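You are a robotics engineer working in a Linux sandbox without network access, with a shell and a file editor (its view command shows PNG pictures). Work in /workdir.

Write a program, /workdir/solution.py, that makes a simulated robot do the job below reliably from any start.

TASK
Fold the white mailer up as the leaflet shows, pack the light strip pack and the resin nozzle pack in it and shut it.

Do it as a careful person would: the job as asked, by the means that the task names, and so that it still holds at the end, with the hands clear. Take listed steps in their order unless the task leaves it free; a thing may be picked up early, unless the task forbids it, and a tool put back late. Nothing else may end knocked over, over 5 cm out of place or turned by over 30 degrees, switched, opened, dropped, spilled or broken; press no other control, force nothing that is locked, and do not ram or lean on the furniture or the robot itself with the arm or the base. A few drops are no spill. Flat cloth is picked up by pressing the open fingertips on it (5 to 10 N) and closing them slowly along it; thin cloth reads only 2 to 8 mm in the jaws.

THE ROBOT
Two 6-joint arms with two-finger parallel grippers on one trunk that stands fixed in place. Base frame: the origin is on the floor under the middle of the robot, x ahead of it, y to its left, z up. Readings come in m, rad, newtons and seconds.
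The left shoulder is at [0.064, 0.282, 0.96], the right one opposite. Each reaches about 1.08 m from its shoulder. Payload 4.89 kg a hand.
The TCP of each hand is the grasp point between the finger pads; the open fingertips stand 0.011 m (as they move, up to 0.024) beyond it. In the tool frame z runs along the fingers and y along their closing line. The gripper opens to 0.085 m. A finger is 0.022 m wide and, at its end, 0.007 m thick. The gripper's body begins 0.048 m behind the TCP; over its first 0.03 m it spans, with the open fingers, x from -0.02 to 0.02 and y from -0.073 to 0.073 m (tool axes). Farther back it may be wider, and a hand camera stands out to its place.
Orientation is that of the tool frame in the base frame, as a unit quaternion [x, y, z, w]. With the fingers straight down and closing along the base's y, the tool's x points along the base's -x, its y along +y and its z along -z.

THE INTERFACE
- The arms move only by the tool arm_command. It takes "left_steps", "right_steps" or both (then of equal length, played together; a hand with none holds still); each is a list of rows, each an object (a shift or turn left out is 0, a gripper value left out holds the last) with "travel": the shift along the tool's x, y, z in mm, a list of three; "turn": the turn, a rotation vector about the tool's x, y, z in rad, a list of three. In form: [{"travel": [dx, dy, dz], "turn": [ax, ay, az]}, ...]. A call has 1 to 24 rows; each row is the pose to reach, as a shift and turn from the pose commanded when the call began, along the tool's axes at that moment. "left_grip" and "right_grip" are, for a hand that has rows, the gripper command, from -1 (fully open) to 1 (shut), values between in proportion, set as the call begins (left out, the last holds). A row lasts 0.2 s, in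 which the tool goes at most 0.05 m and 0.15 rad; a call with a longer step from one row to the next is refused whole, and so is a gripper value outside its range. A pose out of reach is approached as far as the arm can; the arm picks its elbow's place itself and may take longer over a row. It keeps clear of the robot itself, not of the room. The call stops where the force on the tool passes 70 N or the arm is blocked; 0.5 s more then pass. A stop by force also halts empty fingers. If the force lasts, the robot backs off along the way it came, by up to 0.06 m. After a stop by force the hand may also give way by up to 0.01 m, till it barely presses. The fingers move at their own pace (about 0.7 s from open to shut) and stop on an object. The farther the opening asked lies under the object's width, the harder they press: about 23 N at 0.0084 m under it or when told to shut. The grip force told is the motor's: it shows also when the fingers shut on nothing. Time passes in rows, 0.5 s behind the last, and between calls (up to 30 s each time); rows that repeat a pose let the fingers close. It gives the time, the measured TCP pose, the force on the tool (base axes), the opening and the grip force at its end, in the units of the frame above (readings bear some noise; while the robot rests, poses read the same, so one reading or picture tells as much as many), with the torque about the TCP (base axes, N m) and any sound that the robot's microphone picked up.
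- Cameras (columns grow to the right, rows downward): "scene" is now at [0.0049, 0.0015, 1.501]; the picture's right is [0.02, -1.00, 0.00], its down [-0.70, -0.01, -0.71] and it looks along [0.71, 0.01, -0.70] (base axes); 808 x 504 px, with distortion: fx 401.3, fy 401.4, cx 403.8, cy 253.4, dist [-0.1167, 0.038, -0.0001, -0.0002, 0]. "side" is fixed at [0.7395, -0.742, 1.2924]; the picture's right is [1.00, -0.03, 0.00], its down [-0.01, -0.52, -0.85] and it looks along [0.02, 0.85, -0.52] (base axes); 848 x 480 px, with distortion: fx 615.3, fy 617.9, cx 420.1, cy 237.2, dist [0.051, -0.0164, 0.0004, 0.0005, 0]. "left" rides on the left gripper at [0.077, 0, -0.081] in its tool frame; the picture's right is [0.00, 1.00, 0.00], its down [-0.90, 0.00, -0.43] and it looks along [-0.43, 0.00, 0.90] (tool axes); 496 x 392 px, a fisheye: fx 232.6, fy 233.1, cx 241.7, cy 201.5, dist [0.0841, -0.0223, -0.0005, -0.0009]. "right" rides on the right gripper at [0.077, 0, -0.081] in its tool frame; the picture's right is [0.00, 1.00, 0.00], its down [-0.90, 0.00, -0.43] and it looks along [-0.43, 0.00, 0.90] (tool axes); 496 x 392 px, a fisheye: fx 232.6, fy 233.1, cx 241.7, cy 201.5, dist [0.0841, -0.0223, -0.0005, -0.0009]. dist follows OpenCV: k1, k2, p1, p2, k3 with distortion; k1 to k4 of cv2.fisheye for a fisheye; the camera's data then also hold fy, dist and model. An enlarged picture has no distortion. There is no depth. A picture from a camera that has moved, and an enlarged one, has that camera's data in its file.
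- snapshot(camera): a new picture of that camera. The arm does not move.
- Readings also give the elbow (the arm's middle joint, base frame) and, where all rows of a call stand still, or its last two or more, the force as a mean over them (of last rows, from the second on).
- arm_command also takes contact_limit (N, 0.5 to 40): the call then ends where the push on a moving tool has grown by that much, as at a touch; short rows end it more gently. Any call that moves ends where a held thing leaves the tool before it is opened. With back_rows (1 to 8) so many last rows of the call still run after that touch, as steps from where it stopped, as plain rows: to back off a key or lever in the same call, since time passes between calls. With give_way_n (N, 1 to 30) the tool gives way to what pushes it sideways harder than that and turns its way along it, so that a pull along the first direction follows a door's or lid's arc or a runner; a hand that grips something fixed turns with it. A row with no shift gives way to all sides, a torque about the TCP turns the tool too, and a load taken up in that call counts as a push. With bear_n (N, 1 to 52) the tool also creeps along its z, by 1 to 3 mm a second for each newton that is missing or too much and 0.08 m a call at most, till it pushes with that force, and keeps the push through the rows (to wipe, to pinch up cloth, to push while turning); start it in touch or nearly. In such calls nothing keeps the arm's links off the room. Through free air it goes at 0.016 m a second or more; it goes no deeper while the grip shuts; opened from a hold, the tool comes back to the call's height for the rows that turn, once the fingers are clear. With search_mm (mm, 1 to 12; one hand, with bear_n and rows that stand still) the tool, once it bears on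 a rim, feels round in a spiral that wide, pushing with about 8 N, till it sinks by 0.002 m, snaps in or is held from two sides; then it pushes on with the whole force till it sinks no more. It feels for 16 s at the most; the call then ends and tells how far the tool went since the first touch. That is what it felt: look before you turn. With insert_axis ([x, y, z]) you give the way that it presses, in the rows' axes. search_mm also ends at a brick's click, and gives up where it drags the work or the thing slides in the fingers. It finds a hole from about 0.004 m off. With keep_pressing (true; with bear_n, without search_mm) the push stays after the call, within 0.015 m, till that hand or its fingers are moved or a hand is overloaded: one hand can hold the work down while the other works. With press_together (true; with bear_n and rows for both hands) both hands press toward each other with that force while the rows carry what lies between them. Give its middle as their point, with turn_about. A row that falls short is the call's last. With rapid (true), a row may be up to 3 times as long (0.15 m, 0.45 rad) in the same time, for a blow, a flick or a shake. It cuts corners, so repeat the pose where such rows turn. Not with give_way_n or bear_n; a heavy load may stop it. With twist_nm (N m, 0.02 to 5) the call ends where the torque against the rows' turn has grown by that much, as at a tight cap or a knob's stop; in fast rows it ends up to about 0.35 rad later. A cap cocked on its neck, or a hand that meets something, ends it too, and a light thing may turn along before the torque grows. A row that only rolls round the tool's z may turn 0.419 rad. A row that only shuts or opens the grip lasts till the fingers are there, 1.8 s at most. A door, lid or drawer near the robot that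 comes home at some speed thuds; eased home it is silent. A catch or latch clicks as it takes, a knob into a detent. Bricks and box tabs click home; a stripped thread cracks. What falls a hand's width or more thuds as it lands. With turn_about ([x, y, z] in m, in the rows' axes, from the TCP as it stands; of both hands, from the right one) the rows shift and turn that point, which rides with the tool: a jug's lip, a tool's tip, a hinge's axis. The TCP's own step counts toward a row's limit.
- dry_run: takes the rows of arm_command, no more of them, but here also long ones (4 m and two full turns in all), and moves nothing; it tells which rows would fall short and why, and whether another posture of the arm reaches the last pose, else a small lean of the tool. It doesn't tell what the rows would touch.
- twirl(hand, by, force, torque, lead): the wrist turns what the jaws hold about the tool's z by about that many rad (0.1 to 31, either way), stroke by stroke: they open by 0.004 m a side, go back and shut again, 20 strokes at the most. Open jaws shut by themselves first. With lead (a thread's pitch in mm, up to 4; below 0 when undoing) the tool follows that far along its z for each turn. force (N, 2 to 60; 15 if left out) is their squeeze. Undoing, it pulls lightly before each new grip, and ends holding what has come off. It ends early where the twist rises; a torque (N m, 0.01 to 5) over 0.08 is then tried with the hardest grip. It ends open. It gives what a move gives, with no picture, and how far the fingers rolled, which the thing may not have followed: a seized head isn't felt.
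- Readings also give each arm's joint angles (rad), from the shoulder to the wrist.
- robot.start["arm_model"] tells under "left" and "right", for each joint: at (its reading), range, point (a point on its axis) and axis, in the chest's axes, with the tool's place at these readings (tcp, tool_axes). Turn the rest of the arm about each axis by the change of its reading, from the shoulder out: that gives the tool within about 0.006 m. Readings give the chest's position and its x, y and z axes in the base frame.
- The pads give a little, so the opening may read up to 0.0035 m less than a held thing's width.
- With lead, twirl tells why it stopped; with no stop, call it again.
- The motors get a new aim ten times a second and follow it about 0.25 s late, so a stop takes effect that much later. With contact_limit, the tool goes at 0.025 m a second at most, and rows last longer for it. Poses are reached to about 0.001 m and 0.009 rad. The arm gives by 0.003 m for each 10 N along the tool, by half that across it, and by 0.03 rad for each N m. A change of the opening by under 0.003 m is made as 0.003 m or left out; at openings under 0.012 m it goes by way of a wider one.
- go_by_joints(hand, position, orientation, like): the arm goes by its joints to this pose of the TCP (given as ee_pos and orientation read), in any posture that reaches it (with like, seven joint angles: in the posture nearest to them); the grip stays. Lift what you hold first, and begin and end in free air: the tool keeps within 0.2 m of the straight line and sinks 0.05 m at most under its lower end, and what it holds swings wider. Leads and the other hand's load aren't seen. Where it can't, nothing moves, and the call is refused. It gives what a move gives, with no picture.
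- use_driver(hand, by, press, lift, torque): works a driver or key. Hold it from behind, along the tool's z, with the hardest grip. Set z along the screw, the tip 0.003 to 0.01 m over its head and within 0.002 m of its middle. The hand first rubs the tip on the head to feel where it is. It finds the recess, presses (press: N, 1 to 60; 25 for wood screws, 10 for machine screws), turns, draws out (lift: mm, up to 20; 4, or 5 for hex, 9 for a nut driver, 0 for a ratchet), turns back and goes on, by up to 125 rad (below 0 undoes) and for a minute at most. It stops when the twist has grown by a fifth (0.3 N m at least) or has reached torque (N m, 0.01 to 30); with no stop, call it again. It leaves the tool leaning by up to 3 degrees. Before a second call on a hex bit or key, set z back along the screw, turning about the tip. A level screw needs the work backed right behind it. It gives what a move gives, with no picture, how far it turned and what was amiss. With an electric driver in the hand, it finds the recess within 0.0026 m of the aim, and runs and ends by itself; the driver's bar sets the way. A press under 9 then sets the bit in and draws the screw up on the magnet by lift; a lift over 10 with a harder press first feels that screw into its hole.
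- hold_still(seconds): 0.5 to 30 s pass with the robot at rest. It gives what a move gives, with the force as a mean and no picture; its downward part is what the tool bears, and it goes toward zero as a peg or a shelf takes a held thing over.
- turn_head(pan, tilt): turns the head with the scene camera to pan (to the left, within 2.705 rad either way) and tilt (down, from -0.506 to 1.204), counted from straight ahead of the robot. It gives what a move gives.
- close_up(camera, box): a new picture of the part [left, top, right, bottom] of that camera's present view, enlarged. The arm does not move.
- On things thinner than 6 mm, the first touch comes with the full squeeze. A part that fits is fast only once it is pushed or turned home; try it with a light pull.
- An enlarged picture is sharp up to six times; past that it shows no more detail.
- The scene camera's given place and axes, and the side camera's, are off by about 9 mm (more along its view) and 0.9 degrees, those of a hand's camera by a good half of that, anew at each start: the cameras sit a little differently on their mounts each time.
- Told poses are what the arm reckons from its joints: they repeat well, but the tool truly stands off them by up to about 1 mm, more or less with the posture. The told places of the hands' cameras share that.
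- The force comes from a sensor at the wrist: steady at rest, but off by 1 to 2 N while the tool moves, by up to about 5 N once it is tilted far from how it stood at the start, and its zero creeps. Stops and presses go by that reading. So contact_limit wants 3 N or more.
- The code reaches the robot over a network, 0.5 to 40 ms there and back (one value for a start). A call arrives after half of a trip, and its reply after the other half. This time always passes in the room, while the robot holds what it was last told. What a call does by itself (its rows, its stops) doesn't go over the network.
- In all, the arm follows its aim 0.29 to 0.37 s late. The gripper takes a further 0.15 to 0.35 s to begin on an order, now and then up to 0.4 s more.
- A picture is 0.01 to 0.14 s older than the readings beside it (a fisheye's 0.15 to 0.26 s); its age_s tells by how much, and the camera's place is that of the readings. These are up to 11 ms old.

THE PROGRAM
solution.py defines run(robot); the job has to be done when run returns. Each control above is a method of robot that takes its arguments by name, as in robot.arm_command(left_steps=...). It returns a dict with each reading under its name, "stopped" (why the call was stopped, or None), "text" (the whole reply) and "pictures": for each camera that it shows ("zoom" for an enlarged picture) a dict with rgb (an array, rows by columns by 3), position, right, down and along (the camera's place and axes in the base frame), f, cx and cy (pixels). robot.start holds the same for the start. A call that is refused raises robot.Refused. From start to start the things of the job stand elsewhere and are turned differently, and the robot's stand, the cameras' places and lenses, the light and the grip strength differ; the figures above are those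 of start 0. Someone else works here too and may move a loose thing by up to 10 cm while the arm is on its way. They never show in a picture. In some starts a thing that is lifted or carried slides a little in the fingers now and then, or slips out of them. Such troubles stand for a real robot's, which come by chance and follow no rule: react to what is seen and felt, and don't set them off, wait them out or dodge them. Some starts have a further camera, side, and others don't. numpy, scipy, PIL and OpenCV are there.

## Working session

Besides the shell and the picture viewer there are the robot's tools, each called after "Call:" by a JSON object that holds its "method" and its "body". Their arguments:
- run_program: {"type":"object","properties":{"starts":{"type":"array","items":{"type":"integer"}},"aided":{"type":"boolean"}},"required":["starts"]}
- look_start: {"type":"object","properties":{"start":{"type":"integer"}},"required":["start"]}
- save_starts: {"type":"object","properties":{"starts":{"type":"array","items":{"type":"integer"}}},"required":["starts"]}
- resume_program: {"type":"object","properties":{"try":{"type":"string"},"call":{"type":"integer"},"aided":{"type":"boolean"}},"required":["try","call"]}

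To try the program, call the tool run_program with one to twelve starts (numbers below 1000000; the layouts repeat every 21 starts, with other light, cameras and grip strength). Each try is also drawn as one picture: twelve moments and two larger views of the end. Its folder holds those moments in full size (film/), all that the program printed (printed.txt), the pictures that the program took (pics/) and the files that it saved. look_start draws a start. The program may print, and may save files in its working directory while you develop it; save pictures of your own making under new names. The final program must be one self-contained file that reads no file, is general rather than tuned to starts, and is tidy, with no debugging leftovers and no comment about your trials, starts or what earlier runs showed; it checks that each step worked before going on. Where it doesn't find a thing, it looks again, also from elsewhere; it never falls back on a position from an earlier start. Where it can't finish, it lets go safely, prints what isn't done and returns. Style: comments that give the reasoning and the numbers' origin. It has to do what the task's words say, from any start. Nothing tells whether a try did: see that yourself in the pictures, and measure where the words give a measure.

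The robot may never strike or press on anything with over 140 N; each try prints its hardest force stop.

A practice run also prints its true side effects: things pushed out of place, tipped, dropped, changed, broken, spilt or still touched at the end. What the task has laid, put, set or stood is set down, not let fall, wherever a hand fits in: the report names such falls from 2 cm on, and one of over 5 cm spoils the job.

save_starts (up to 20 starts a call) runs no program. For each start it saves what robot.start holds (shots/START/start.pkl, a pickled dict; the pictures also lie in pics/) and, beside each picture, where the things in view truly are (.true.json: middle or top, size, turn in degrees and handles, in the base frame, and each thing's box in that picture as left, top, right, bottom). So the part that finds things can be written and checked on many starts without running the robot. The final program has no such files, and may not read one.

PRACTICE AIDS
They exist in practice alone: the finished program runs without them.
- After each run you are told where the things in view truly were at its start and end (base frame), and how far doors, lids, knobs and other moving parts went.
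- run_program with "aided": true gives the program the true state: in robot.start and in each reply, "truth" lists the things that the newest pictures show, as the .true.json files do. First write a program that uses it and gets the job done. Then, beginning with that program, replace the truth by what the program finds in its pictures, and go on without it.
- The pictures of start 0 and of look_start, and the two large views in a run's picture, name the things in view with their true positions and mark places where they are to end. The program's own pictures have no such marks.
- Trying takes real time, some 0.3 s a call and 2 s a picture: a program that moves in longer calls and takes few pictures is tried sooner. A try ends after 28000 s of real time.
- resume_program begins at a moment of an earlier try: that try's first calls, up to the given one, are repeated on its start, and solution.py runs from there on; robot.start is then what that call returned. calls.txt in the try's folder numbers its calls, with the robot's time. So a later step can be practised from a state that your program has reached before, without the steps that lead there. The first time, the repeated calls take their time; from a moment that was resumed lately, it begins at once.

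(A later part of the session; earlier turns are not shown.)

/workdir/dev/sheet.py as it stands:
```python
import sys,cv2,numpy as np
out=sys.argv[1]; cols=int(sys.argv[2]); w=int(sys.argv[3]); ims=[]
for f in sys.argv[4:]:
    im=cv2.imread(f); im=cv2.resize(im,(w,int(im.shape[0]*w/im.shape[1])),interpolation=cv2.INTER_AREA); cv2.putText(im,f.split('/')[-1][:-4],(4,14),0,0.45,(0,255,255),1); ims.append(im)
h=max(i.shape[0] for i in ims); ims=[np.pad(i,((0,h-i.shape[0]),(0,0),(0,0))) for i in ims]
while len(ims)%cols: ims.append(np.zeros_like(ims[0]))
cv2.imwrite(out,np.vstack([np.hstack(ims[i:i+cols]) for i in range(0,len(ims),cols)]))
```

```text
truly, at the start (base frame, m): white mailer middle [0.765, 0.146, 0.733], turned -25.0 degrees; light strip pack middle [0.693, -0.212, 0.738], turned -21.0 degrees; white mailer inside top [0.767, 0.149, 0.735], turned -25.0 degrees; resin nozzle pack middle [0.712, -0.092, 0.738], turned -15.0 degrees; white mailer left inner wall middle [0.599, 0.223, 0.733], turned to -0.1 degrees (shut 90.0, open 0.0); white mailer left wall top middle [0.629, 0.21, 0.733], turned to -0.2 degrees (shut 90.0, open 0.0); white mailer left outer wall middle [0.658, 0.196, 0.733], turned to -1.1 degrees (shut 90.0, open 0.0); white mailer left back ear middle [0.702, 0.266, 0.735], turned to 0.0 degrees (shut 90.0, open 0.0); white mailer left front ear middle [0.632, 0.118, 0.733], turned to -0.0 degrees (shut 90.0, open 0.0); white mailer left lid wing middle [0.746, 0.338, 0.738], turned to 0.1 degrees (shut 90.0, open 0.0); white mailer back wall middle [0.801, 0.222, 0.734], turned to 1.1 degrees (shut 90.0, open 0.0); white mailer front wall middle [0.73, 0.071, 0.732], turned to 0.3 degrees (shut 90.0, open 0.0); white mailer lid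 middle [0.835, 0.296, 0.738], turned to 0.8 degrees (shut 90.0, open 0.0)
truly, at the end (base frame, m): white mailer middle [0.789, 0.139, 0.732], turned -36.0 degrees; light strip pack middle [0.693, -0.212, 0.738], turned -21.0 degrees; white mailer inside top [0.792, 0.142, 0.733], turned -36.0 degrees; resin nozzle pack middle [0.712, -0.092, 0.738], turned -15.0 degrees; water bottle middle [0.36, -0.7, 0.976], turned 180.0 degrees; white paint jar cap middle [0.48, -0.71, 0.707], turned -105.0 degrees; rinsing glass middle [0.36, -0.84, 0.938], turned 180.0 degrees; blue polish bottle middle [0.67, 0.725, 0.767], turned -90.0 degrees; white paint jar middle [0.48, -0.71, 0.69], turned -105.0 degrees; blue paint jar cap middle [0.38, -0.73, 0.707], turned -105.0 degrees; yellow paint jar cap middle [0.28, -0.71, 0.707], turned -105.0 degrees; paint drawer middle [0.32, -0.757, 0.698], slid to 0.0 (shut 0.0, open 0.33); white mailer left inner wall middle [0.642, 0.247, 0.734], turned to 0.3 degrees (shut 90.0, open 0.0); duster middle [0.839, 0.451, 0.747], its own corners [[0.796, 0.568, 0.733], [0.888, 0.504, 0.733], [0.843, 0.352, 0.733], [0.848, 0.447, 0.745]], 34% lying open; white mailer left wall top middle [0.668, 0.228, 0.733], turned to 0.3 degrees (shut 90.0, open 0.0)
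truly, parts that move: white mailer left inner wall turns from 90 (shut) to 0 (open) degrees: -0.1 at the start, -0.1 to 0.3 on the way, 0.3 at the end; white mailer left wall top turns from 90 (shut) to 0 (open) degrees: -0.2 at the start, -0.2 to 0.3 on the way, 0.3 at the end; white mailer left outer wall turns from 90 (shut) to 0 (open) degrees: -1.1 at the start, -1.1 to 1.1 on the way, 1 at the end; white mailer left back ear turns from 90 (shut) to 0 (open) degrees: 0 at the start, 0 to 1.1 on the way, 1.1 at the end; white mailer left front ear turns from 90 (shut) to 0 (open) degrees: -0 at the start, -0 to -0 on the way, -0 at the end; white mailer left lid wing turns from 90 (shut) to 0 (open) degrees: 0.1 at the start, 0.1 to 0.7 on the way, 0.7 at the end; white mailer back wall turns from 90 (shut) to 0 (open) degrees: 1.1 at the start, 1.1 to 2.5 on the way, 2.2 at the end; white mailer front wall turns from 90 (shut) to 0 (open) degrees: 0.3 at the start, 0.3 to 0.4 on the way, 0.4 at the end
While trying to lay the blank at the table's edge: the blank does not come out from under the duster: the mailer has been moved.
Not done: lay the blank at the table's edge; fold the front and back walls; fold the right back ear; fold the right front ear; fold the left back ear; fold the left front ear; fold and lock the left wall; fold and lock the right wall; pack the light strip pack; pack the resin nozzle pack; fold the lid's right wing; fold the lid's left wing; shut the lid

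start 304: the program ran to its end; ended at 1115 s after 489 calls; force stops 0; side effects: none; picture: runs/091_start304/film.png
truly, at the start (base frame, m): white mailer middle [0.736, 0.091, 0.731], turned -92.0 degrees; light strip pack middle [0.675, -0.221, 0.738], turned 55.0 degrees; white mailer inside top [0.74, 0.091, 0.733], turned -92.0 degrees; resin nozzle pack middle [0.89, -0.333, 0.738], turned 32.0 degrees; water bottle middle [0.36, -0.7, 0.976], turned 180.0 degrees; water bottle cap middle [0.36, -0.7, 1.051], turned 180.0 degrees; rinsing glass middle [0.36, -0.84, 0.938], turned 180.0 degrees; white paint jar middle [0.48, -0.71, 0.69], turned -105.0 degrees; white mailer left front ear middle [0.658, 0.203, 0.731], turned to -0.0 degrees (shut 90.0, open 0.0); white mailer front wall middle [0.653, 0.094, 0.731], turned to -0.0 degrees (shut 90.0, open 0.0); paint drawer middle [0.32, -0.757, 0.698], slid to 0.0 (shut 0.0, open 0.33); white mailer left outer wall middle [0.741, 0.209, 0.732], turned to 1.1 degrees (shut 90.0, open 0.0); white mailer right front ear middle [0.65, -0.015, 0.732], turned to 0.0 degrees (shut 90.0, open 0.0); white mailer left wall top middle [0.742, 0.242, 0.733], turned to 0.0 degrees (shut 90.0, open 0.0); white mailer left inner wall middle [0.743, 0.274, 0.733], turned to 0.0 degrees (shut 90.0, open 0.0); white mailer right outer wall middle [0.732, -0.027, 0.732], turned to 0.1 degrees (shut 90.0, open 0.0)
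truly, at the end (base frame, m): white mailer middle [0.669, 0.046, 0.731], turned -88.0 degrees; light strip pack middle [0.674, 0.001, 0.741], turned 2.0 degrees; white mailer inside top [0.673, 0.047, 0.733], turned -88.0 degrees; resin nozzle pack middle [0.669, 0.067, 0.741], turned 2.0 degrees; water bottle middle [0.36, -0.7, 0.976], turned 180.0 degrees; rinsing glass middle [0.36, -0.84, 0.938], turned 180.0 degrees; blue polish bottle middle [0.67, 0.725, 0.767], turned -90.0 degrees; white paint jar middle [0.48, -0.71, 0.69], turned -105.0 degrees; paint drawer middle [0.32, -0.757, 0.698], slid to 0.0 (shut 0.0, open 0.33); duster middle [0.836, 0.465, 0.746], its own corners [[0.791, 0.57, 0.733], [0.886, 0.509, 0.733], [0.779, 0.371, 0.733], [0.861, 0.462, 0.747]], 27% lying open
truly, parts that move: white mailer left front ear turns from 90 (shut) to 0 (open) degrees: -0 at the start, -13.1 to 146.7 on the way, 89.5 at the end; white mailer front wall turns from 90 (shut) to 0 (open) degrees: -0 at the start, -0 to 141.1 on the way, 89.5 at the end; paint drawer slides from 0 (shut) to 330 (open) mm: 0 at the start, 0 to 0 on the way, 0 at the end; white mailer left outer wall turns from 90 (shut) to 0 (open) degrees: 1.1 at the start, -0 to 91.2 on the way, 89.5 at the end; white mailer right front ear turns from 90 (shut) to 0 (open) degrees: 0 at the start, -13.1 to 143.7 on the way, 89.5 at the end; white mailer left wall top turns from 90 (shut) to 0 (open) degrees: 0 at the start, -0.2 to 92.3 on the way, 90.9 at the end; white mailer left inner wall turns from 90 (shut) to 0 (open) degrees: 0 at the start, 0 to 120.1 on the way, 88.5 at the end; white mailer right outer wall turns from 90 (shut) to 0 (open) degrees: 0.1 at the start, 0 to 90.4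 on the way, 89.5 at the end
The mailer is folded, packed and shut.

start 305: the program ran to its end; ended at 1244 s after 557 calls; force stops 0; side effects: none; picture: runs/091_start305/film.png
truly, at the start (base frame, m): white mailer middle [0.86, 0.032, 0.731], turned 114.0 degrees; light strip pack middle [0.781, -0.272, 0.738], turned 107.0 degrees; white mailer inside top [0.856, 0.03, 0.733], turned 114.0 degrees; resin nozzle pack middle [0.993, -0.311, 0.738], turned 27.0 degrees; water bottle middle [0.46, -0.7, 0.976], turned -180.0 degrees; white mailer right lid wing middle [0.668, 0.053, 0.731], turned to 0.0 degrees (shut 90.0, open 0.0); white mailer right inner wall middle [0.784, 0.198, 0.731], turned to 0.0 degrees (shut 90.0, open 0.0); white mailer right back ear middle [0.74, 0.097, 0.731], turned to 0.0 degrees (shut 90.0, open 0.0); white mailer right wall top middle [0.797, 0.169, 0.731], turned to 0.0 degrees (shut 90.0, open 0.0); white mailer right outer wall middle [0.811, 0.139, 0.731], turned to -0.0 degrees (shut 90.0, open 0.0); white mailer left lid wing middle [0.75, -0.127, 0.731], turned to 0.0 degrees (shut 90.0, open 0.0); white paint jar middle [0.58, -0.71, 0.69], turned -105.0 degrees; white mailer lid middle [0.709, -0.037, 0.731], turned to -0.0 degrees (shut 90.0, open 0.0); white mailer back wall middle [0.784, -0.003, 0.731], turned to -0.0 degrees (shut 90.0, open 0.0); white mailer right front ear middle [0.889, 0.165, 0.731], turned to -0.0 degrees (shut 90.0, open 0.0); white mailer tuck flap middle [0.638, -0.069, 0.731], turned to -0.0 degrees (shut 90.0, open 0.0)
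truly, at the end (base frame, m): white mailer middle [0.763, 0.047, 0.731], turned -89.0 degrees; light strip pack middle [0.766, 0.0, 0.741], turned -178.0 degrees; white mailer inside top [0.767, 0.047, 0.733], turned -89.0 degrees; resin nozzle pack middle [0.763, 0.066, 0.741], turned 2.0 degrees; water bottle middle [0.46, -0.7, 0.976], turned -180.0 degrees; water bottle cap middle [0.46, -0.7, 1.051], turned 180.0 degrees; rinsing glass middle [0.46, -0.84, 0.938], turned -180.0 degrees; white paint jar middle [0.58, -0.71, 0.69], turned -105.0 degrees; paint drawer middle [0.42, -0.757, 0.698], slid to 0.0 (shut 0.0, open 0.33); blue polish bottle middle [0.77, 0.725, 0.767], turned -90.0 degrees
truly, parts that move: white mailer right lid wing turns from 90 (shut) to 0 (open) degrees: 0 at the start, 0 to 154.4 on the way, 92.1 at the end; white mailer right inner wall turns from 90 (shut) to 0 (open) degrees: 0 at the start, 0 to 99.7 on the way, 87.6 at the end; white mailer right back ear turns from 90 (shut) to 0 (open) degrees: 0 at the start, -13.8 to 145.3 on the way, 89.5 at the end; white mailer right wall top turns from 90 (shut) to 0 (open) degrees: 0 at the start, -0.2 to 99.4 on the way, 91.7 at the end; white mailer right outer wall turns from 90 (shut) to 0 (open) degrees: -0 at the start, -0 to 90.4 on the way, 89.5 at the end; white mailer left lid wing turns from 90 (shut) to 0 (open) degrees: 0 at the start, 0 to 151.6 on the way, 90.1 at the end; white mailer lid turns from 90 (shut) to 0 (open) degrees: -0 at the start, -22.4 to 91 on the way, 91 at the end; white mailer back wall turns from 90 (shut) to 0 (open) degrees: -0 at the start, -0 to 142.8 on the way, 91 at the end
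While trying to pack the resin nozzle pack: a hand was stopped (stopped in row 4 (right hand): the held thing left the tool; the commanded pose is now the measured one).
The mailer is folded, packed and shut.

start 306: the program ran to its end; ended at 1158 s after 516 calls; force stops 0; side effects: none; picture: runs/091_start306/film.png
truly, at the start (base frame, m): white mailer middle [0.75, 0.025, 0.731], turned -122.0 degrees; light strip pack middle [0.703, -0.235, 0.738], turned -23.0 degrees; white mailer inside top [0.753, 0.023, 0.733], turned -122.0 degrees; resin nozzle pack middle [0.916, -0.33, 0.738], turned 77.0 degrees; white mailer right inner wall middle [0.652, -0.13, 0.731], turned to 0.0 degrees (shut 90.0, open 0.0); white mailer front wall middle [0.68, 0.07, 0.731], turned to 0.0 degrees (shut 90.0, open 0.0); white mailer right wall top middle [0.67, -0.102, 0.731], turned to 0.0 degrees (shut 90.0, open 0.0); white mailer left front ear middle [0.738, 0.161, 0.731], turned to -0.0 degrees (shut 90.0, open 0.0); white mailer right front ear middle [0.623, -0.023, 0.731], turned to -0.0 degrees (shut 90.0, open 0.0); white mailer right back ear middle [0.762, -0.11, 0.731], turned to 0.0 degrees (shut 90.0, open 0.0); white mailer right outer wall middle [0.687, -0.074, 0.731], turned to -0.0 degrees (shut 90.0, open 0.0); white mailer right lid wing middle [0.838, -0.146, 0.731], turned to 0.0 degrees (shut 90.0, open 0.0); white mailer left outer wall middle [0.813, 0.125, 0.731], turned to -0.0 degrees (shut 90.0, open 0.0); white mailer left wall top middle [0.83, 0.153, 0.731], turned to 0.0 degrees (shut 90.0, open 0.0); white mailer left inner wall middle [0.848, 0.18, 0.731], turned to 0.0 degrees (shut 90.0, open 0.0);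 white mailer back wall middle [0.821, -0.019, 0.731], turned to -0.0 degrees (shut 90.0, open 0.0)
truly, at the end (base frame, m): white mailer middle [0.664, 0.043, 0.731], turned -88.0 degrees; light strip pack middle [0.669, -0.003, 0.741], turned 5.0 degrees; white mailer inside top [0.668, 0.043, 0.733], turned -88.0 degrees; resin nozzle pack middle [0.665, 0.063, 0.741], turned 3.0 degrees; water bottle middle [0.36, -0.7, 0.976], turned 180.0 degrees; rinsing glass middle [0.36, -0.84, 0.938], turned 180.0 degrees; blue polish bottle middle [0.67, 0.725, 0.767], turned -90.0 degrees; white paint jar middle [0.48, -0.71, 0.69], turned -105.0 degrees; paint drawer middle [0.32, -0.757, 0.698], slid to 0.0 (shut 0.0, open 0.33); duster middle [0.836, 0.465, 0.746], its own corners [[0.791, 0.57, 0.733], [0.886, 0.509, 0.733], [0.779, 0.371, 0.733], [0.861, 0.462, 0.747]], 27% lying open
truly, parts that move: white mailer right inner wall turns from 90 (shut) to 0 (open) degrees: 0 at the start, 0 to 99.9 on the way, 86.6 at the end; white mailer front wall turns from 90 (shut) to 0 (open) degrees: 0 at the start, 0 to 139.8 on the way, 89.5 at the end; white mailer right wall top turns from 90 (shut) to 0 (open) degrees: 0 at the start, -0.1 to 99.6 on the way, 92.7 at the end; white mailer left front ear turns from 90 (shut) to 0 (open) degrees: -0 at the start, -10.4 to 151.8 on the way, 89.5 at the end; white mailer right front ear turns from 90 (shut) to 0 (open) degrees: -0 at the start, -10.4 to 142.9 on the way, 89.5 at the end; white mailer right back ear turns from 90 (shut) to 0 (open) degrees: 0 at the start, -10.1 to 143.9 on the way, 89.5 at the end; white mailer right outer wall turns from 90 (shut) to 0 (open) degrees: -0 at the start, -0 to 90.4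 on the way, 89.5 at the end; white mailer right lid wing turns from 90 (shut) to 0 (open) degrees: 0 at the start, 0 to 153.6 on the way, 91.6 at the end
The mailer is folded, packed and shut.

start 307: the program ran to its end; ended at 1198 s after 535 calls; force stops 0; side effects: none; picture: runs/091_start307/film.png
truly, at the start (base frame, m): white mailer middle [0.785, -0.01, 0.731], turned 9.0 degrees; light strip pack middle [0.705, -0.225, 0.738], turned 163.0 degrees; white mailer inside top [0.785, -0.006, 0.733], turned 9.0 degrees; resin nozzle pack middle [0.882, -0.208, 0.738], turned -29.0 degrees; white mailer left lid wing middle [0.663, 0.139, 0.731], turned to 0.0 degrees (shut 90.0, open 0.0); white mailer left back ear middle [0.665, 0.055, 0.731], turned to 0.0 degrees (shut 90.0, open 0.0); white mailer left inner wall middle [0.604, -0.038, 0.731], turned to -0.0 degrees (shut 90.0, open 0.0); white mailer left wall top middle [0.636, -0.033, 0.731], turned to -0.0 degrees (shut 90.0, open 0.0); white mailer left outer wall middle [0.669, -0.028, 0.731], turned to -0.0 degrees (shut 90.0, open 0.0); white mailer lid middle [0.76, 0.154, 0.731], turned to -0.0 degrees (shut 90.0, open 0.0); white mailer tuck flap middle [0.748, 0.231, 0.731], turned to -0.0 degrees (shut 90.0, open 0.0); white mailer back wall middle [0.773, 0.073, 0.731], turned to -0.0 degrees (shut 90.0, open 0.0); white mailer left front ear middle [0.69, -0.107, 0.731], turned to -0.0 degrees (shut 90.0, open 0.0)
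truly, at the end (base frame, m): white mailer middle [0.671, 0.049, 0.731], turned -91.0 degrees; light strip pack middle [0.673, 0.003, 0.741], turned 178.0 degrees; white mailer inside top [0.675, 0.049, 0.733], turned -91.0 degrees; resin nozzle pack middle [0.673, 0.069, 0.741], turned -1.0 degrees; water bottle middle [0.36, -0.7, 0.976], turned -180.0 degrees; rinsing glass middle [0.36, -0.84, 0.938], turned -180.0 degrees; blue polish bottle middle [0.67, 0.725, 0.767], turned -90.0 degrees; paint drawer middle [0.32, -0.757, 0.698], slid to 0.0 (shut 0.0, open 0.33); duster middle [0.836, 0.466, 0.746], its own corners [[0.791, 0.57, 0.733], [0.886, 0.51, 0.733], [0.779, 0.372, 0.733], [0.861, 0.462, 0.747]], 27% lying open
truly, parts that move: white mailer left lid wing turns from 90 (shut) to 0 (open) degrees: 0 at the start, 0 to 160.6 on the way, 95.9 at the end; white mailer left back ear turns from 90 (shut) to 0 (open) degrees: 0 at the start, -12.7 to 146.7 on the way, 89.5 at the end; white mailer left inner wall turns from 90 (shut) to 0 (open) degrees: -0 at the start, -0 to 120 on the way, 90.5 at the end; white mailer left wall top turns from 90 (shut) to 0 (open) degrees: -0 at the start, -0.3 to 90.3 on the way, 88.8 at the end; white mailer left outer wall turns from 90 (shut) to 0 (open) degrees: -0 at the start, -0 to 91.6 on the way, 89.5 at the end; white mailer lid turns from 90 (shut) to 0 (open) degrees: -0 at the start, -24.8 to 91.5 on the way, 91.5 at the end; white mailer tuck flap turns from 90 (shut) to 0 (open) degrees: -0 at the start, -0 to 119 on the way, 88 at the end; white mailer back wall turns from 90 (shut) to 0 (open) degrees: -0 at the start, -0 to 142.2 on the way, 91 at the end
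The mailer is folded, packed and shut.

start 308: the program ran to its end; ended at 1224 s after 544 calls; force stops 0; side effects: none; picture: runs/091_start308/film.png
truly, at the start (base frame, m): white mailer middle [0.788, -0.057, 0.731], turned 22.0 degrees; light strip pack middle [0.859, -0.238, 0.738], turned -141.0 degrees; white mailer inside top [0.787, -0.053, 0.733], turned 22.0 degrees; resin nozzle pack middle [0.98, -0.257, 0.738], turned 90.0 degrees; white mailer tuck flap middle [0.698, 0.169, 0.731], turned to -0.0 degrees (shut 90.0, open 0.0); white mailer lid middle [0.727, 0.097, 0.731], turned to -0.0 degrees (shut 90.0, open 0.0); white mailer left lid wing middle [0.635, 0.061, 0.731], turned to 0.0 degrees (shut 90.0, open 0.0); white mailer right lid wing middle [0.818, 0.134, 0.731], turned to 0.0 degrees (shut 90.0, open 0.0); white mailer back wall middle [0.757, 0.021, 0.731], turned to -0.0 degrees (shut 90.0, open 0.0); white mailer left front ear middle [0.718, -0.173, 0.731], turned to -0.0 degrees (shut 90.0, open 0.0); white mailer left back ear middle [0.657, -0.021, 0.731], turned to 0.0 degrees (shut 90.0, open 0.0); white mailer right back ear middle [0.859, 0.06, 0.731], turned to 0.0 degrees (shut 90.0, open 0.0); duster middle [0.886, 0.415, 0.746], its own corners [[0.841, 0.52, 0.733], [0.936, 0.459, 0.733], [0.829, 0.321, 0.733], [0.911, 0.412, 0.747]], 27% lying open; white mailer left inner wall middle [0.618, -0.125, 0.731], turned to -0.0 degrees (shut 90.0, open 0.0); white mailer left wall top middle [0.648, -0.113, 0.731], turned to -0.0 degrees (shut 90.0, open 0.0); white mailer left outer wall middle [0.679, -0.101, 0.731], turned to -0.0 degrees (shut 90.0, open 0.0)
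truly, at the end (base frame, m): white mailer middle [0.723, -0.002, 0.731], turned -90.0 degrees; light strip pack middle [0.726, -0.048, 0.741], turned 179.0 degrees; white mailer inside top [0.727, -0.002, 0.733], turned -90.0 degrees; resin nozzle pack middle [0.723, 0.016, 0.741], turned 1.0 degrees; water bottle middle [0.41, -0.75, 0.976], turned 180.0 degrees; blue polish bottle middle [0.72, 0.675, 0.767], turned -90.0 degrees; white paint jar cap middle [0.53, -0.76, 0.707], turned -105.0 degrees; blue paint jar cap middle [0.43, -0.78, 0.707], turned -105.0 degrees; paint drawer middle [0.37, -0.807, 0.698], slid to 0.0 (shut 0.0, open 0.33)
truly, parts that move: white mailer tuck flap turns from 90 (shut) to 0 (open) degrees: -0 at the start, -0 to 117.2 on the way, 88 at the end; white mailer lid turns from 90 (shut) to 0 (open) degrees: -0 at the start, -25.2 to 91.5 on the way, 91.5 at the end; white mailer left lid wing turns from 90 (shut) to 0 (open) degrees: 0 at the start, 0 to 153.9 on the way, 91.9 at the end; white mailer right lid wing turns from 90 (shut) to 0 (open) degrees: 0 at the start, 0 to 159.2 on the way, 94.8 at the end; white mailer back wall turns from 90 (shut) to 0 (open) degrees: -0 at the start, -0 to 142.4 on the way, 91 at the end; white mailer left front ear turns from 90 (shut) to 0 (open) degrees: -0 at the start, -13.6 to 148.7 on the way, 89.5 at the end; white mailer left back ear turns from 90 (shut) to 0 (open) degrees: 0 at the start, -13 to 143.3 on the way, 89.5 at the end; white mailer right back ear turns from 90 (shut) to 0 (open) degrees: 0 at the start, -13 to 145.3 on the way, 89.5 at the end
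The mailer is folded, packed and shut.

start 309: the program ran to its end; ended at 1070 s after 465 calls; force stops 0; side effects: ml nozzles broken; picture: runs/091_start309/film.png
truly, at the start (base frame, m): white mailer middle [0.712, -0.062, 0.731], turned -89.0 degrees; light strip pack middle [0.804, -0.348, 0.738], turned -162.0 degrees; white mailer inside top [0.716, -0.062, 0.733], turned -89.0 degrees; resin nozzle pack middle [0.934, -0.288, 0.738], turned 143.0 degrees; white mailer left front ear middle [0.628, 0.045, 0.731], turned to -0.0 degrees (shut 90.0, open 0.0); white mailer left wall top middle [0.709, 0.089, 0.731], turned to 0.0 degrees (shut 90.0, open 0.0); white mailer left inner wall middle [0.708, 0.121, 0.731], turned to 0.0 degrees (shut 90.0, open 0.0); white mailer left outer wall middle [0.71, 0.056, 0.731], turned to -0.0 degrees (shut 90.0, open 0.0); white mailer front wall middle [0.629, -0.064, 0.731], turned to 0.0 degrees (shut 90.0, open 0.0); white mailer left back ear middle [0.792, 0.049, 0.731], turned to 0.0 degrees (shut 90.0, open 0.0); white mailer right inner wall middle [0.717, -0.245, 0.731], turned to 0.0 degrees (shut 90.0, open 0.0); white mailer right wall top middle [0.716, -0.213, 0.731], turned to 0.0 degrees (shut 90.0, open 0.0); white mailer right front ear middle [0.633, -0.172, 0.731], turned to -0.0 degrees (shut 90.0, open 0.0); white mailer back wall middle [0.796, -0.06, 0.731], turned to -0.0 degrees (shut 90.0, open 0.0); white mailer right outer wall middle [0.715, -0.18, 0.731], turned to -0.0 degrees (shut 90.0, open 0.0); white mailer left lid wing middle [0.876, 0.041, 0.731], turned to 0.0 degrees (shut 90.0, open 0.0)
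truly, at the end (base frame, m): white mailer middle [0.667, -0.004, 0.731], turned -89.0 degrees; light strip pack middle [0.666, -0.049, 0.741], turned -179.0 degrees; white mailer inside top [0.671, -0.003, 0.733], turned -89.0 degrees; resin nozzle pack middle [0.669, 0.016, 0.741], turned -178.0 degrees; water bottle middle [0.36, -0.75, 0.976], turned 180.0 degrees; blue polish bottle middle [0.67, 0.675, 0.767], turned -90.0 degrees; white paint jar cap middle [0.48, -0.76, 0.707], turned -105.0 degrees; rinsing glass middle [0.36, -0.89, 0.938], turned 180.0 degrees; paint drawer middle [0.32, -0.807, 0.698], slid to 0.0 (shut 0.0, open 0.33); duster middle [0.836, 0.415, 0.746], its own corners [[0.791, 0.52, 0.733], [0.886, 0.459, 0.733], [0.779, 0.321, 0.733], [0.861, 0.412, 0.747]], 27% lying open
truly, parts that move: white mailer left front ear turns from 90 (shut) to 0 (open) degrees: -0 at the start, -20.2 to 146.4 on the way, 89.5 at the end; white mailer left wall top turns from 90 (shut) to 0 (open) degrees: 0 at the start, -0.2 to 89.8 on the way, 88.5 at the end; white mailer left inner wall turns from 90 (shut) to 0 (open) degrees: 0 at the start, 0 to 112.2 on the way, 90.8 at the end; white mailer left outer wall turns from 90 (shut) to 0 (open) degrees: -0 at the start, -0 to 91.4 on the way, 89.5 at the end; white mailer front wall turns from 90 (shut) to 0 (open) degrees: 0 at the start, 0 to 143.6 on the way, 89.5 at the end; white mailer left back ear turns from 90 (shut) to 0 (open) degrees: 0 at the start, -14.3 to 146.3 on the way, 89.5 at the end; white mailer right inner wall turns from 90 (shut) to 0 (open) degrees: 0 at the start, 0 to 105 on the way, 95.7 at the end; white mailer right wall top turns from 90 (shut) to 0 (open) degrees: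 0 at the start, -0.1 to 99.6 on the way, 83.6 at the end
The mailer is folded, packed and shut.

start 310: the program ran to its end; ended at 1048 s after 463 calls; force stops 0; side effects: none; picture: runs/091_start310/film.png
truly, at the start (base frame, m): white mailer middle [0.758, 0.005, 0.731], turned -81.0 degrees; light strip pack middle [0.686, -0.293, 0.738], turned 96.0 degrees; white mailer inside top [0.762, 0.006, 0.733], turned -81.0 degrees; resin nozzle pack middle [0.797, -0.3, 0.738], turned -63.0 degrees; white mailer left inner wall middle [0.729, 0.186, 0.731], turned to 0.0 degrees (shut 90.0, open 0.0); white mailer left front ear middle [0.66, 0.099, 0.731], turned to -0.0 degrees (shut 90.0, open 0.0); white mailer left wall top middle [0.734, 0.154, 0.731], turned to 0.0 degrees (shut 90.0, open 0.0); white mailer left outer wall middle [0.739, 0.122, 0.731], turned to -0.0 degrees (shut 90.0, open 0.0); water bottle middle [0.36, -0.7, 0.976], turned -180.0 degrees; water bottle cap middle [0.36, -0.7, 1.051], turned 180.0 degrees; white mailer left back ear middle [0.822, 0.125, 0.731], turned to 0.0 degrees (shut 90.0, open 0.0); white mailer front wall middle [0.676, -0.008, 0.731], turned to 0.0 degrees (shut 90.0, open 0.0); white mailer right front ear middle [0.694, -0.115, 0.731], turned to -0.0 degrees (shut 90.0, open 0.0); white mailer back wall middle [0.841, 0.018, 0.731], turned to -0.0 degrees (shut 90.0, open 0.0); white mailer left lid wing middle [0.906, 0.129, 0.731], turned to 0.0 degrees (shut 90.0, open 0.0); white paint jar cap middle [0.48, -0.71, 0.707], turned -105.0 degrees
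truly, at the end (base frame, m): white mailer middle [0.663, 0.045, 0.731], turned -89.0 degrees; light strip pack middle [0.659, -0.001, 0.741], turned 1.0 degrees; white mailer inside top [0.667, 0.045, 0.733], turned -89.0 degrees; resin nozzle pack middle [0.664, 0.066, 0.741], turned 1.0 degrees; water bottle middle [0.36, -0.7, 0.976], turned -180.0 degrees; water bottle cap middle [0.36, -0.7, 1.051], turned 180.0 degrees; rinsing glass middle [0.36, -0.84, 0.938], turned -180.0 degrees; blue polish bottle middle [0.67, 0.725, 0.767], turned -90.0 degrees; white paint jar middle [0.48, -0.71, 0.69], turned -105.0 degrees; paint drawer middle [0.32, -0.757, 0.698], slid to 0.0 (shut 0.0, open 0.33); duster middle [0.836, 0.466, 0.746], its own corners [[0.791, 0.57, 0.733], [0.886, 0.51, 0.733], [0.779, 0.372, 0.733], [0.861, 0.462, 0.747]], 27% lying open
truly, parts that move: white mailer left inner wall turns from 90 (shut) to 0 (open) degrees: 0 at the start, 0 to 119.3 on the way, 92 at the end; white mailer left front ear turns from 90 (shut) to 0 (open) degrees: -0 at the start, -16.4 to 149.6 on the way, 89.5 at the end; white mailer left wall top turns from 90 (shut) to 0 (open) degrees: 0 at the start, -0.3 to 88.8 on the way, 87.3 at the end; white mailer left outer wall turns from 90 (shut) to 0 (open) degrees: -0 at the start, -0 to 92.3 on the way, 89.5 at the end; white mailer left back ear turns from 90 (shut) to 0 (open) degrees: 0 at the start, -14.2 to 145.6 on the way, 89.5 at the end; white mailer front wall turns from 90 (shut) to 0 (open) degrees: 0 at the start, 0 to 142.2 on the way, 89.5 at the end; white mailer right front ear turns from 90 (shut) to 0 (open) degrees: -0 at the start, -16.4 to 146.1 on the way, 89.5 at the end; white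 mailer back wall turns from 90 (shut) to 0 (open) degrees: -0 at the start, -0 to 142.9 on the way, 90.8 at the end
The mailer is folded, packed and shut.

start 311: the program ran to its end; ended at 1125 s after 509 calls; force stops 0; side effects: none; picture: runs/091_start311/film.png
truly, at the start (base frame, m): white mailer middle [0.707, 0.073, 0.732], turned -97.0 degrees; light strip pack middle [0.676, -0.297, 0.738], turned 178.0 degrees; white mailer inside top [0.711, 0.072, 0.733], turned -97.0 degrees; resin nozzle pack middle [0.865, -0.172, 0.738], turned 127.0 degrees; white mailer left wall top middle [0.724, 0.223, 0.732], turned to 0.1 degrees (shut 90.0, open 0.0); white mailer left inner wall middle [0.728, 0.255, 0.733], turned to 0.1 degrees (shut 90.0, open 0.0); white mailer left outer wall middle [0.72, 0.19, 0.732], turned to 0.9 degrees (shut 90.0, open 0.0); white mailer left front ear middle [0.638, 0.19, 0.732], turned to -0.0 degrees (shut 90.0, open 0.0); white mailer left back ear middle [0.801, 0.171, 0.731], turned to 0.0 degrees (shut 90.0, open 0.0); white mailer front wall middle [0.624, 0.082, 0.732], turned to -0.0 degrees (shut 90.0, open 0.0); white mailer back wall middle [0.79, 0.063, 0.731], turned to 0.0 degrees (shut 90.0, open 0.0); white mailer left lid wing middle [0.883, 0.152, 0.732], turned to 0.0 degrees (shut 90.0, open 0.0); white mailer lid middle [0.871, 0.054, 0.732], turned to 0.0 degrees (shut 90.0, open 0.0); duster middle [0.836, 0.465, 0.746], its own corners [[0.791, 0.57, 0.733], [0.886, 0.509, 0.733], [0.779, 0.371, 0.733], [0.861, 0.462, 0.747]], 27% lying open; white mailer right front ear middle [0.613, -0.026, 0.732], turned to 0.0 degrees (shut 90.0, open 0.0); white mailer right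 outer wall middle [0.693, -0.044, 0.732], turned to 0.0 degrees (shut 90.0, open 0.0)
truly, at the end (base frame, m): white mailer middle [0.665, 0.039, 0.731], turned -87.0 degrees; light strip pack middle [0.673, -0.003, 0.741], turned -175.0 degrees; white mailer inside top [0.669, 0.039, 0.733], turned -87.0 degrees; resin nozzle pack middle [0.666, 0.059, 0.741], turned -177.0 degrees; water bottle middle [0.36, -0.7, 0.976], turned 180.0 degrees; rinsing glass middle [0.36, -0.84, 0.938], turned 180.0 degrees; blue polish bottle middle [0.67, 0.725, 0.767], turned -90.0 degrees; white paint jar middle [0.48, -0.71, 0.69], turned -105.0 degrees; paint drawer middle [0.32, -0.757, 0.698], slid to 0.0 (shut 0.0, open 0.33); duster middle [0.836, 0.465, 0.746], its own corners [[0.791, 0.57, 0.733], [0.886, 0.509, 0.733], [0.779, 0.371, 0.733], [0.861, 0.462, 0.747]], 27% lying open
truly, parts that move: white mailer left wall top turns from 90 (shut) to 0 (open) degrees: 0.1 at the start, -0.3 to 87.2 on the way, 85.7 at the end; white mailer left inner wall turns from 90 (shut) to 0 (open) degrees: 0.1 at the start, -0 to 119.6 on the way, 93.6 at the end; white mailer left outer wall turns from 90 (shut) to 0 (open) degrees: 0.9 at the start, -0 to 91.7 on the way, 89.5 at the end; white mailer left front ear turns from 90 (shut) to 0 (open) degrees: -0 at the start, -11.2 to 150.2 on the way, 89.5 at the end; white mailer left back ear turns from 90 (shut) to 0 (open) degrees: 0 at the start, -11.4 to 144 on the way, 89.5 at the end; white mailer front wall turns from 90 (shut) to 0 (open) degrees: -0 at the start, -0 to 140.2 on the way, 89.3 at the end; white mailer back wall turns from 90 (shut) to 0 (open) degrees: 0 at the start, 0 to 141.6 on the way, 90.8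 at the end; white mailer left lid wing turns from 90 (shut) to 0 (open) degrees: 0 at the start, 0 to 151.5 on the way, 90.4 at the end
The mailer is folded, packed and shut.
```

```bash
cd /workdir; ls runs/091_start309 runs/091_start309/pics | head -120 | tr '\n' ' '; echo; cat runs/091_start309/printed.txt; head -5 runs/091_start309/calls.txt | cut -c1-300; sed -n 295,375p runs/091_start309/calls.txt | cut -c1-200
```

```text
runs/091_start309: calls.txt film film.png pics printed.txt solution.py  runs/091_start309/pics: 000_left.json 000_left.png 000_right.json 000_right.png 000_scene.json 000_scene.png 000_side.json 000_side.png 001_scene.json 001_scene.png 003_scene.json 003_scene.png 004_zoom.json 004_zoom.png 005_zoom.json 005_zoom.png 009_right.json 009_right.png 014_right.json 014_right.png 018_right.json 018_right.png 020_zoom.json 020_zoom.png 021_scene.json 021_scene.png 022_zoom.json 022_zoom.png 023_zoom.json 023_zoom.png 024_zoom.json 024_zoom.png 025_zoom.json 025_zoom.png 028_zoom.json 028_zoom.png 033_zoom.json 033_zoom.png 043_zoom.json 043_zoom.png 044_zoom.json 044_zoom.png 045_zoom.json 045_zoom.png 047_zoom.json 047_zoom.png 052_zoom.json 052_zoom.png 060_zoom.json 060_zoom.png 061_zoom.json 061_zoom.png 065_right.json 065_right.png 070_right.json 070_right.png 074_right.json 074_right.png 076_zoom.json 076_zoom.png 077_zoom.json 077_zoom.png 080_zoom.json 080_zoom.png 085_zoom.json 085_zoom.png 105_zoom.json 105_zoom.png 117_zoom.json 117_zoom.png 120_zoom.json 120_zoom.png 124_zoom.json 124_zoom.png 129_zoom.json 129_zoom.png 141_zoom.json 141_zoom.png 147_zoom.json 147_zoom.png 149_zoom.json 149_zoom.png 153_zoom.json 153_zoom.png 164_zoom.json 164_zoom.png 169_zoom.json 169_zoom.png 172_zoom.json 172_zoom.png 176_zoom.json 176_zoom.png 185_zoom.json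 185_zoom.png 191_zoom.json 191_zoom.png 193_zoom.json 193_zoom.png 197_zoom.json 197_zoom.png 208_zoom.json 208_zoom.png 213_zoom.json 213_zoom.png 215_zoom.json 215_zoom.png 220_zoom.json 220_zoom.png 229_zoom.json 229_zoom.png 234_zoom.json 
The mailer is folded, packed and shut.
1 0.1 s snapshot
2 4.9 s arm_command
3 4.9 s snapshot
4 5.6 s close_up
5 5.7 s close_up
295 666.6 s arm_command
296 672.5 s arm_command
297 675.9 s arm_command
298 678.0 s arm_command
299 680.5 s arm_command
300 683.2 s arm_command
301 684.6 s arm_command
302 687.1 s arm_command
303 690.7 s arm_command
304 692.0 s arm_command
305 693.3 s arm_command
306 695.2 s arm_command
307 697.5 s arm_command
308 699.1 s arm_command
309 701.6 s arm_command
310 705.5 s arm_command
311 705.5 s close_up
312 712.5 s arm_command
313 712.5 s close_up
314 716.2 s arm_command
315 718.6 s arm_command
316 720.7 s arm_command
317 723.0 s arm_command
318 725.5 s arm_command
319 729.4 s arm_command
320 729.4 s close_up
321 729.5 s close_up
322 729.6 s close_up
323 729.6 s close_up
324 734.0 s arm_command
325 735.0 s arm_command
326 735.0 s snapshot
327 737.0 s arm_command
328 738.0 s arm_command
329 738.0 s snapshot
330 738.9 s arm_command
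331 740.6 s arm_command
332 743.3 s arm_command
333 744.8 s arm_command
334 748.2 s arm_command
335 748.2 s close_up
336 751.5 s arm_command
337 754.0 s arm_command
338 756.8 s arm_command
339 758.9 s arm_command
340 761.0 s arm_command
341 762.9 s arm_command
342 765.9 s arm_command
343 765.9 s close_up
344 766.1 s close_up
345 766.2 s close_up
346 766.2 s close_up
347 770.9 s arm_command
348 771.0 s close_up
349 775.6 s arm_command
350 778.5 s arm_command
351 780.5 s arm_command
352 782.6 s arm_command
353 785.6 s arm_command
354 785.6 s close_up
355 790.8 s arm_command
356 791.9 s arm_command
357 791.9 s snapshot
358 793.8 s arm_command
359 794.9 s arm_command
360 794.9 s snapshot
361 795.8 s arm_command
362 797.4 s arm_command
363 800.0 s arm_command
364 800.9 s arm_command
365 803.0 s arm_command
366 805.5 s arm_command
367 807.5 s arm_command
368 809.9 s arm_command
369 810.8 s arm_command
370 812.9 s arm_command
371 815.3 s arm_command
372 817.4 s arm_command
373 819.9 s arm_command
374 821.4 s arm_command
375 825.8 s arm_command
```

View /workdir/runs/091_start309/film.png

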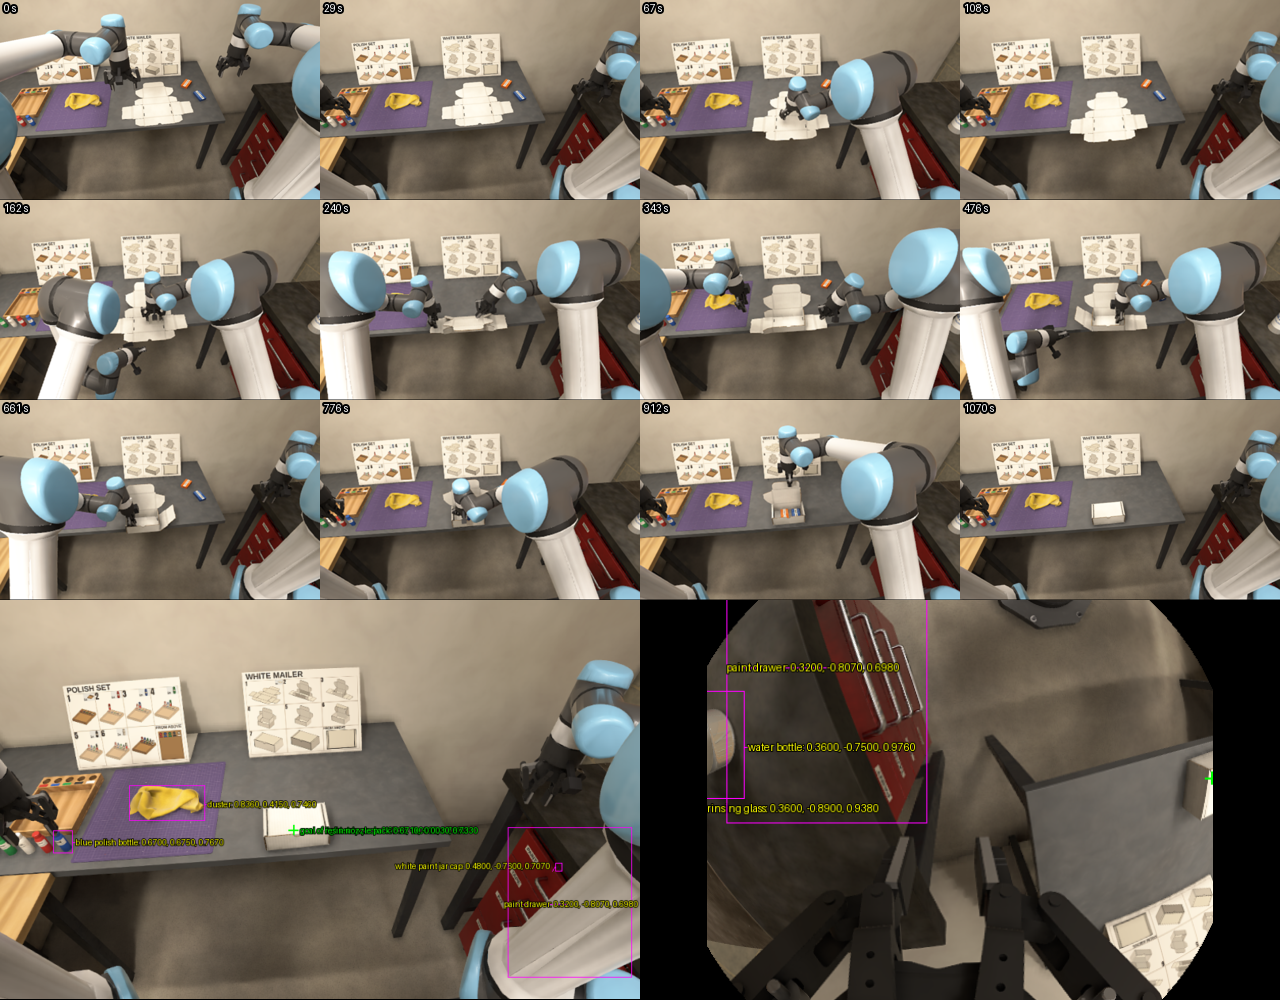

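```bash
cd /workdir && ls runs/091_start309/pics | grep -E "^3[2-9].*png" | tr '\n' ' '; P=runs/091_start309/pics; python3 dev/sheet.py /tmp/s.png 3 496 $P/326_right.png $P/329_right.png $P/354_zoom.png $P/357_right.png $P/360_right.png $P/376_zoom.png; grep -h "grip " runs/0{69,75,77,80,85}_*/full.log | awk '{print $2,$3}' | tr '\n' ' '
```

```text
322_zoom.png 324_zoom.png 331_zoom.png 333_zoom.png 338_zoom.png 357_zoom.png 359_zoom.png 366_zoom.png 367_zoom.png 368_zoom.png 369_zoom.png 373_right.png 376_right.png 382_zoom.png 390_zoom.png 391_zoom.png 392_zoom.png 393_zoom.png 395_zoom.png 47.5 2.4: 47.5 5.6: 47.5 3.5: 47.5 5.8: 47.9 2.6: 47.5 5.8: 47.9 3.0: 47.5 6.5: 47.5 2.9: 47.5 5.6: 47.6 5.7: 47.6 4.0: 47.6 5.2: 48.0 4.8: 47.5 4.4: 48.0 3.9: 48.0 3.7: 47.5 5.0: 47.5 3.6: 47.5 4.7: 47.7 5.6: 46.4 0.2: 45.4 0.9: 45.1 3.0: 44.8 6.7: 47.6 2.9: 47.6 3.3: 47.6 6.0: 47.6 2.8: 47.6 4.2: 48.0 3.1: 47.6 4.2: 47.6 5.0: 47.6 7.9: 47.6 5.0: 47.6 5.1: 47.6 5.4: 47.6 5.2: 47.6 4.7: 47.6 5.1: 48.5 7.1: 47.5 5.0: 47.5 5.6: 48.0 5.4: 47.9 4.6: 47.5 4.5: 47.5 6.6: 48.0 2.9: 47.5 5.5: 48.1 5.5: 47.6 4.5: 47.6 3.2: 47.6 5.5: 48.0 2.2: 47.7 3.6: 47.7 5.9: 48.0 3.5: 47.7 5.7: 48.0 3.2: 47.7 3.5: 47.7 6.2: 48.0 2.4: 47.7 5.4: 48.0 2.9: 47.5 4.6: 48.0 4.2: 48.0 4.7: 47.6 4.8: 47.6 5.9: 47.6 6.4: 48.0 3.5: 47.7 6.6: 47.7 3.0: 47.7 6.3: 47.6 3.6: 47.6 5.1: 47.6 3.3: 47.6 4.7: 47.6 3.1: 47.6 8.1: 48.1 4.3: 47.7 4.2: 47.7 4.4: 47.7 4.5: 48.1 4.7: 47.7 3.3: 47.7 6.1: 47.6 6.3: 47.6 5.9: 47.6 4.1: 47.6 4.2: 48.1 3.3: 47.6 5.0: 48.1 4.0: 47.6 3.6: 47.6 5.3: 48.1 4.4: [ WARN:0@0.008] global loadsave.cpp:275 findDecoder imread_('runs/091_start309/pics/326_right.png'): can't open/read file: check file path/integrity
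Traceback (most recent call last):
  File "/workdir/dev/sheet.py", line 4, in <module>
    im=cv2.imread(f); im=cv2.resize(im,(w,int(im.shape[0]*w/im.shape[1])),interpolation=cv2.INTER_AREA); cv2.putText(im,f.split('/')[-1][:-4],(4,14),0,0.45,(0,255,255),1); ims.append(im)
                                              ^^^^^^^^
AttributeError: 'NoneType' object has no attribute 'shape'
```

View /tmp/s.png

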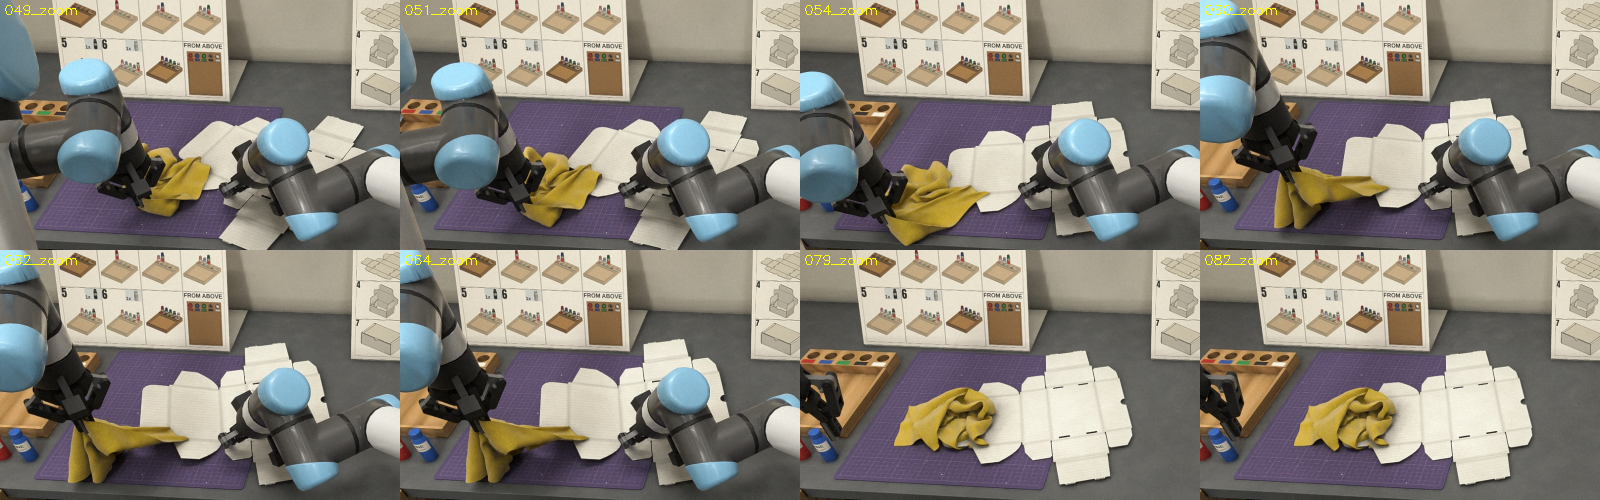

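```bash
cd /workdir && ls runs/091_start309/pics | grep -E "^(3[6-9]|4).*png" | tr '\n' ' '; P=runs/091_start309/pics; python3 dev/sheet.py /tmp/s.png 3 496 $(ls $P/3[7-9]*.png $P/4[0-4]*.png | grep -v -E "39[0-3]" | head -9); sed -n 375,400p runs/091_start309/calls.txt | tr '\n' ';'
```

```text
366_zoom.png 367_zoom.png 368_zoom.png 369_zoom.png 373_right.png 376_right.png 382_zoom.png 390_zoom.png 391_zoom.png 392_zoom.png 393_zoom.png 395_zoom.png 402_zoom.png 405_right.png 408_right.png 425_zoom.png 433_zoom.png 434_zoom.png 436_zoom.png 441_zoom.png 450_zoom.png 455_zoom.png 457_zoom.png 463_zoom.png 471_zoom.png 476_zoom.png 479_zoom.png 483_zoom.png 485_zoom.png 490_zoom.png 497_zoom.png 375 825.8 s arm_command;376 825.8 s close_up;377 829.5 s arm_command;378 832.0 s arm_command;379 834.7 s arm_command;380 836.8 s arm_command;381 838.9 s arm_command;382 841.1 s arm_command;383 844.2 s arm_command;384 844.2 s close_up;385 844.4 s close_up;386 848.9 s arm_command;387 848.9 s close_up;388 851.6 s arm_command;389 854.4 s arm_command;390 856.5 s arm_command;391 858.6 s arm_command;392 858.6 s close_up;393 863.9 s arm_command;394 865.4 s arm_command;395 869.9 s arm_command;396 874.0 s arm_command;397 884.5 s hold_still;398 888.1 s arm_command;399 889.4 s arm_command;400 889.4 s close_up;
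```

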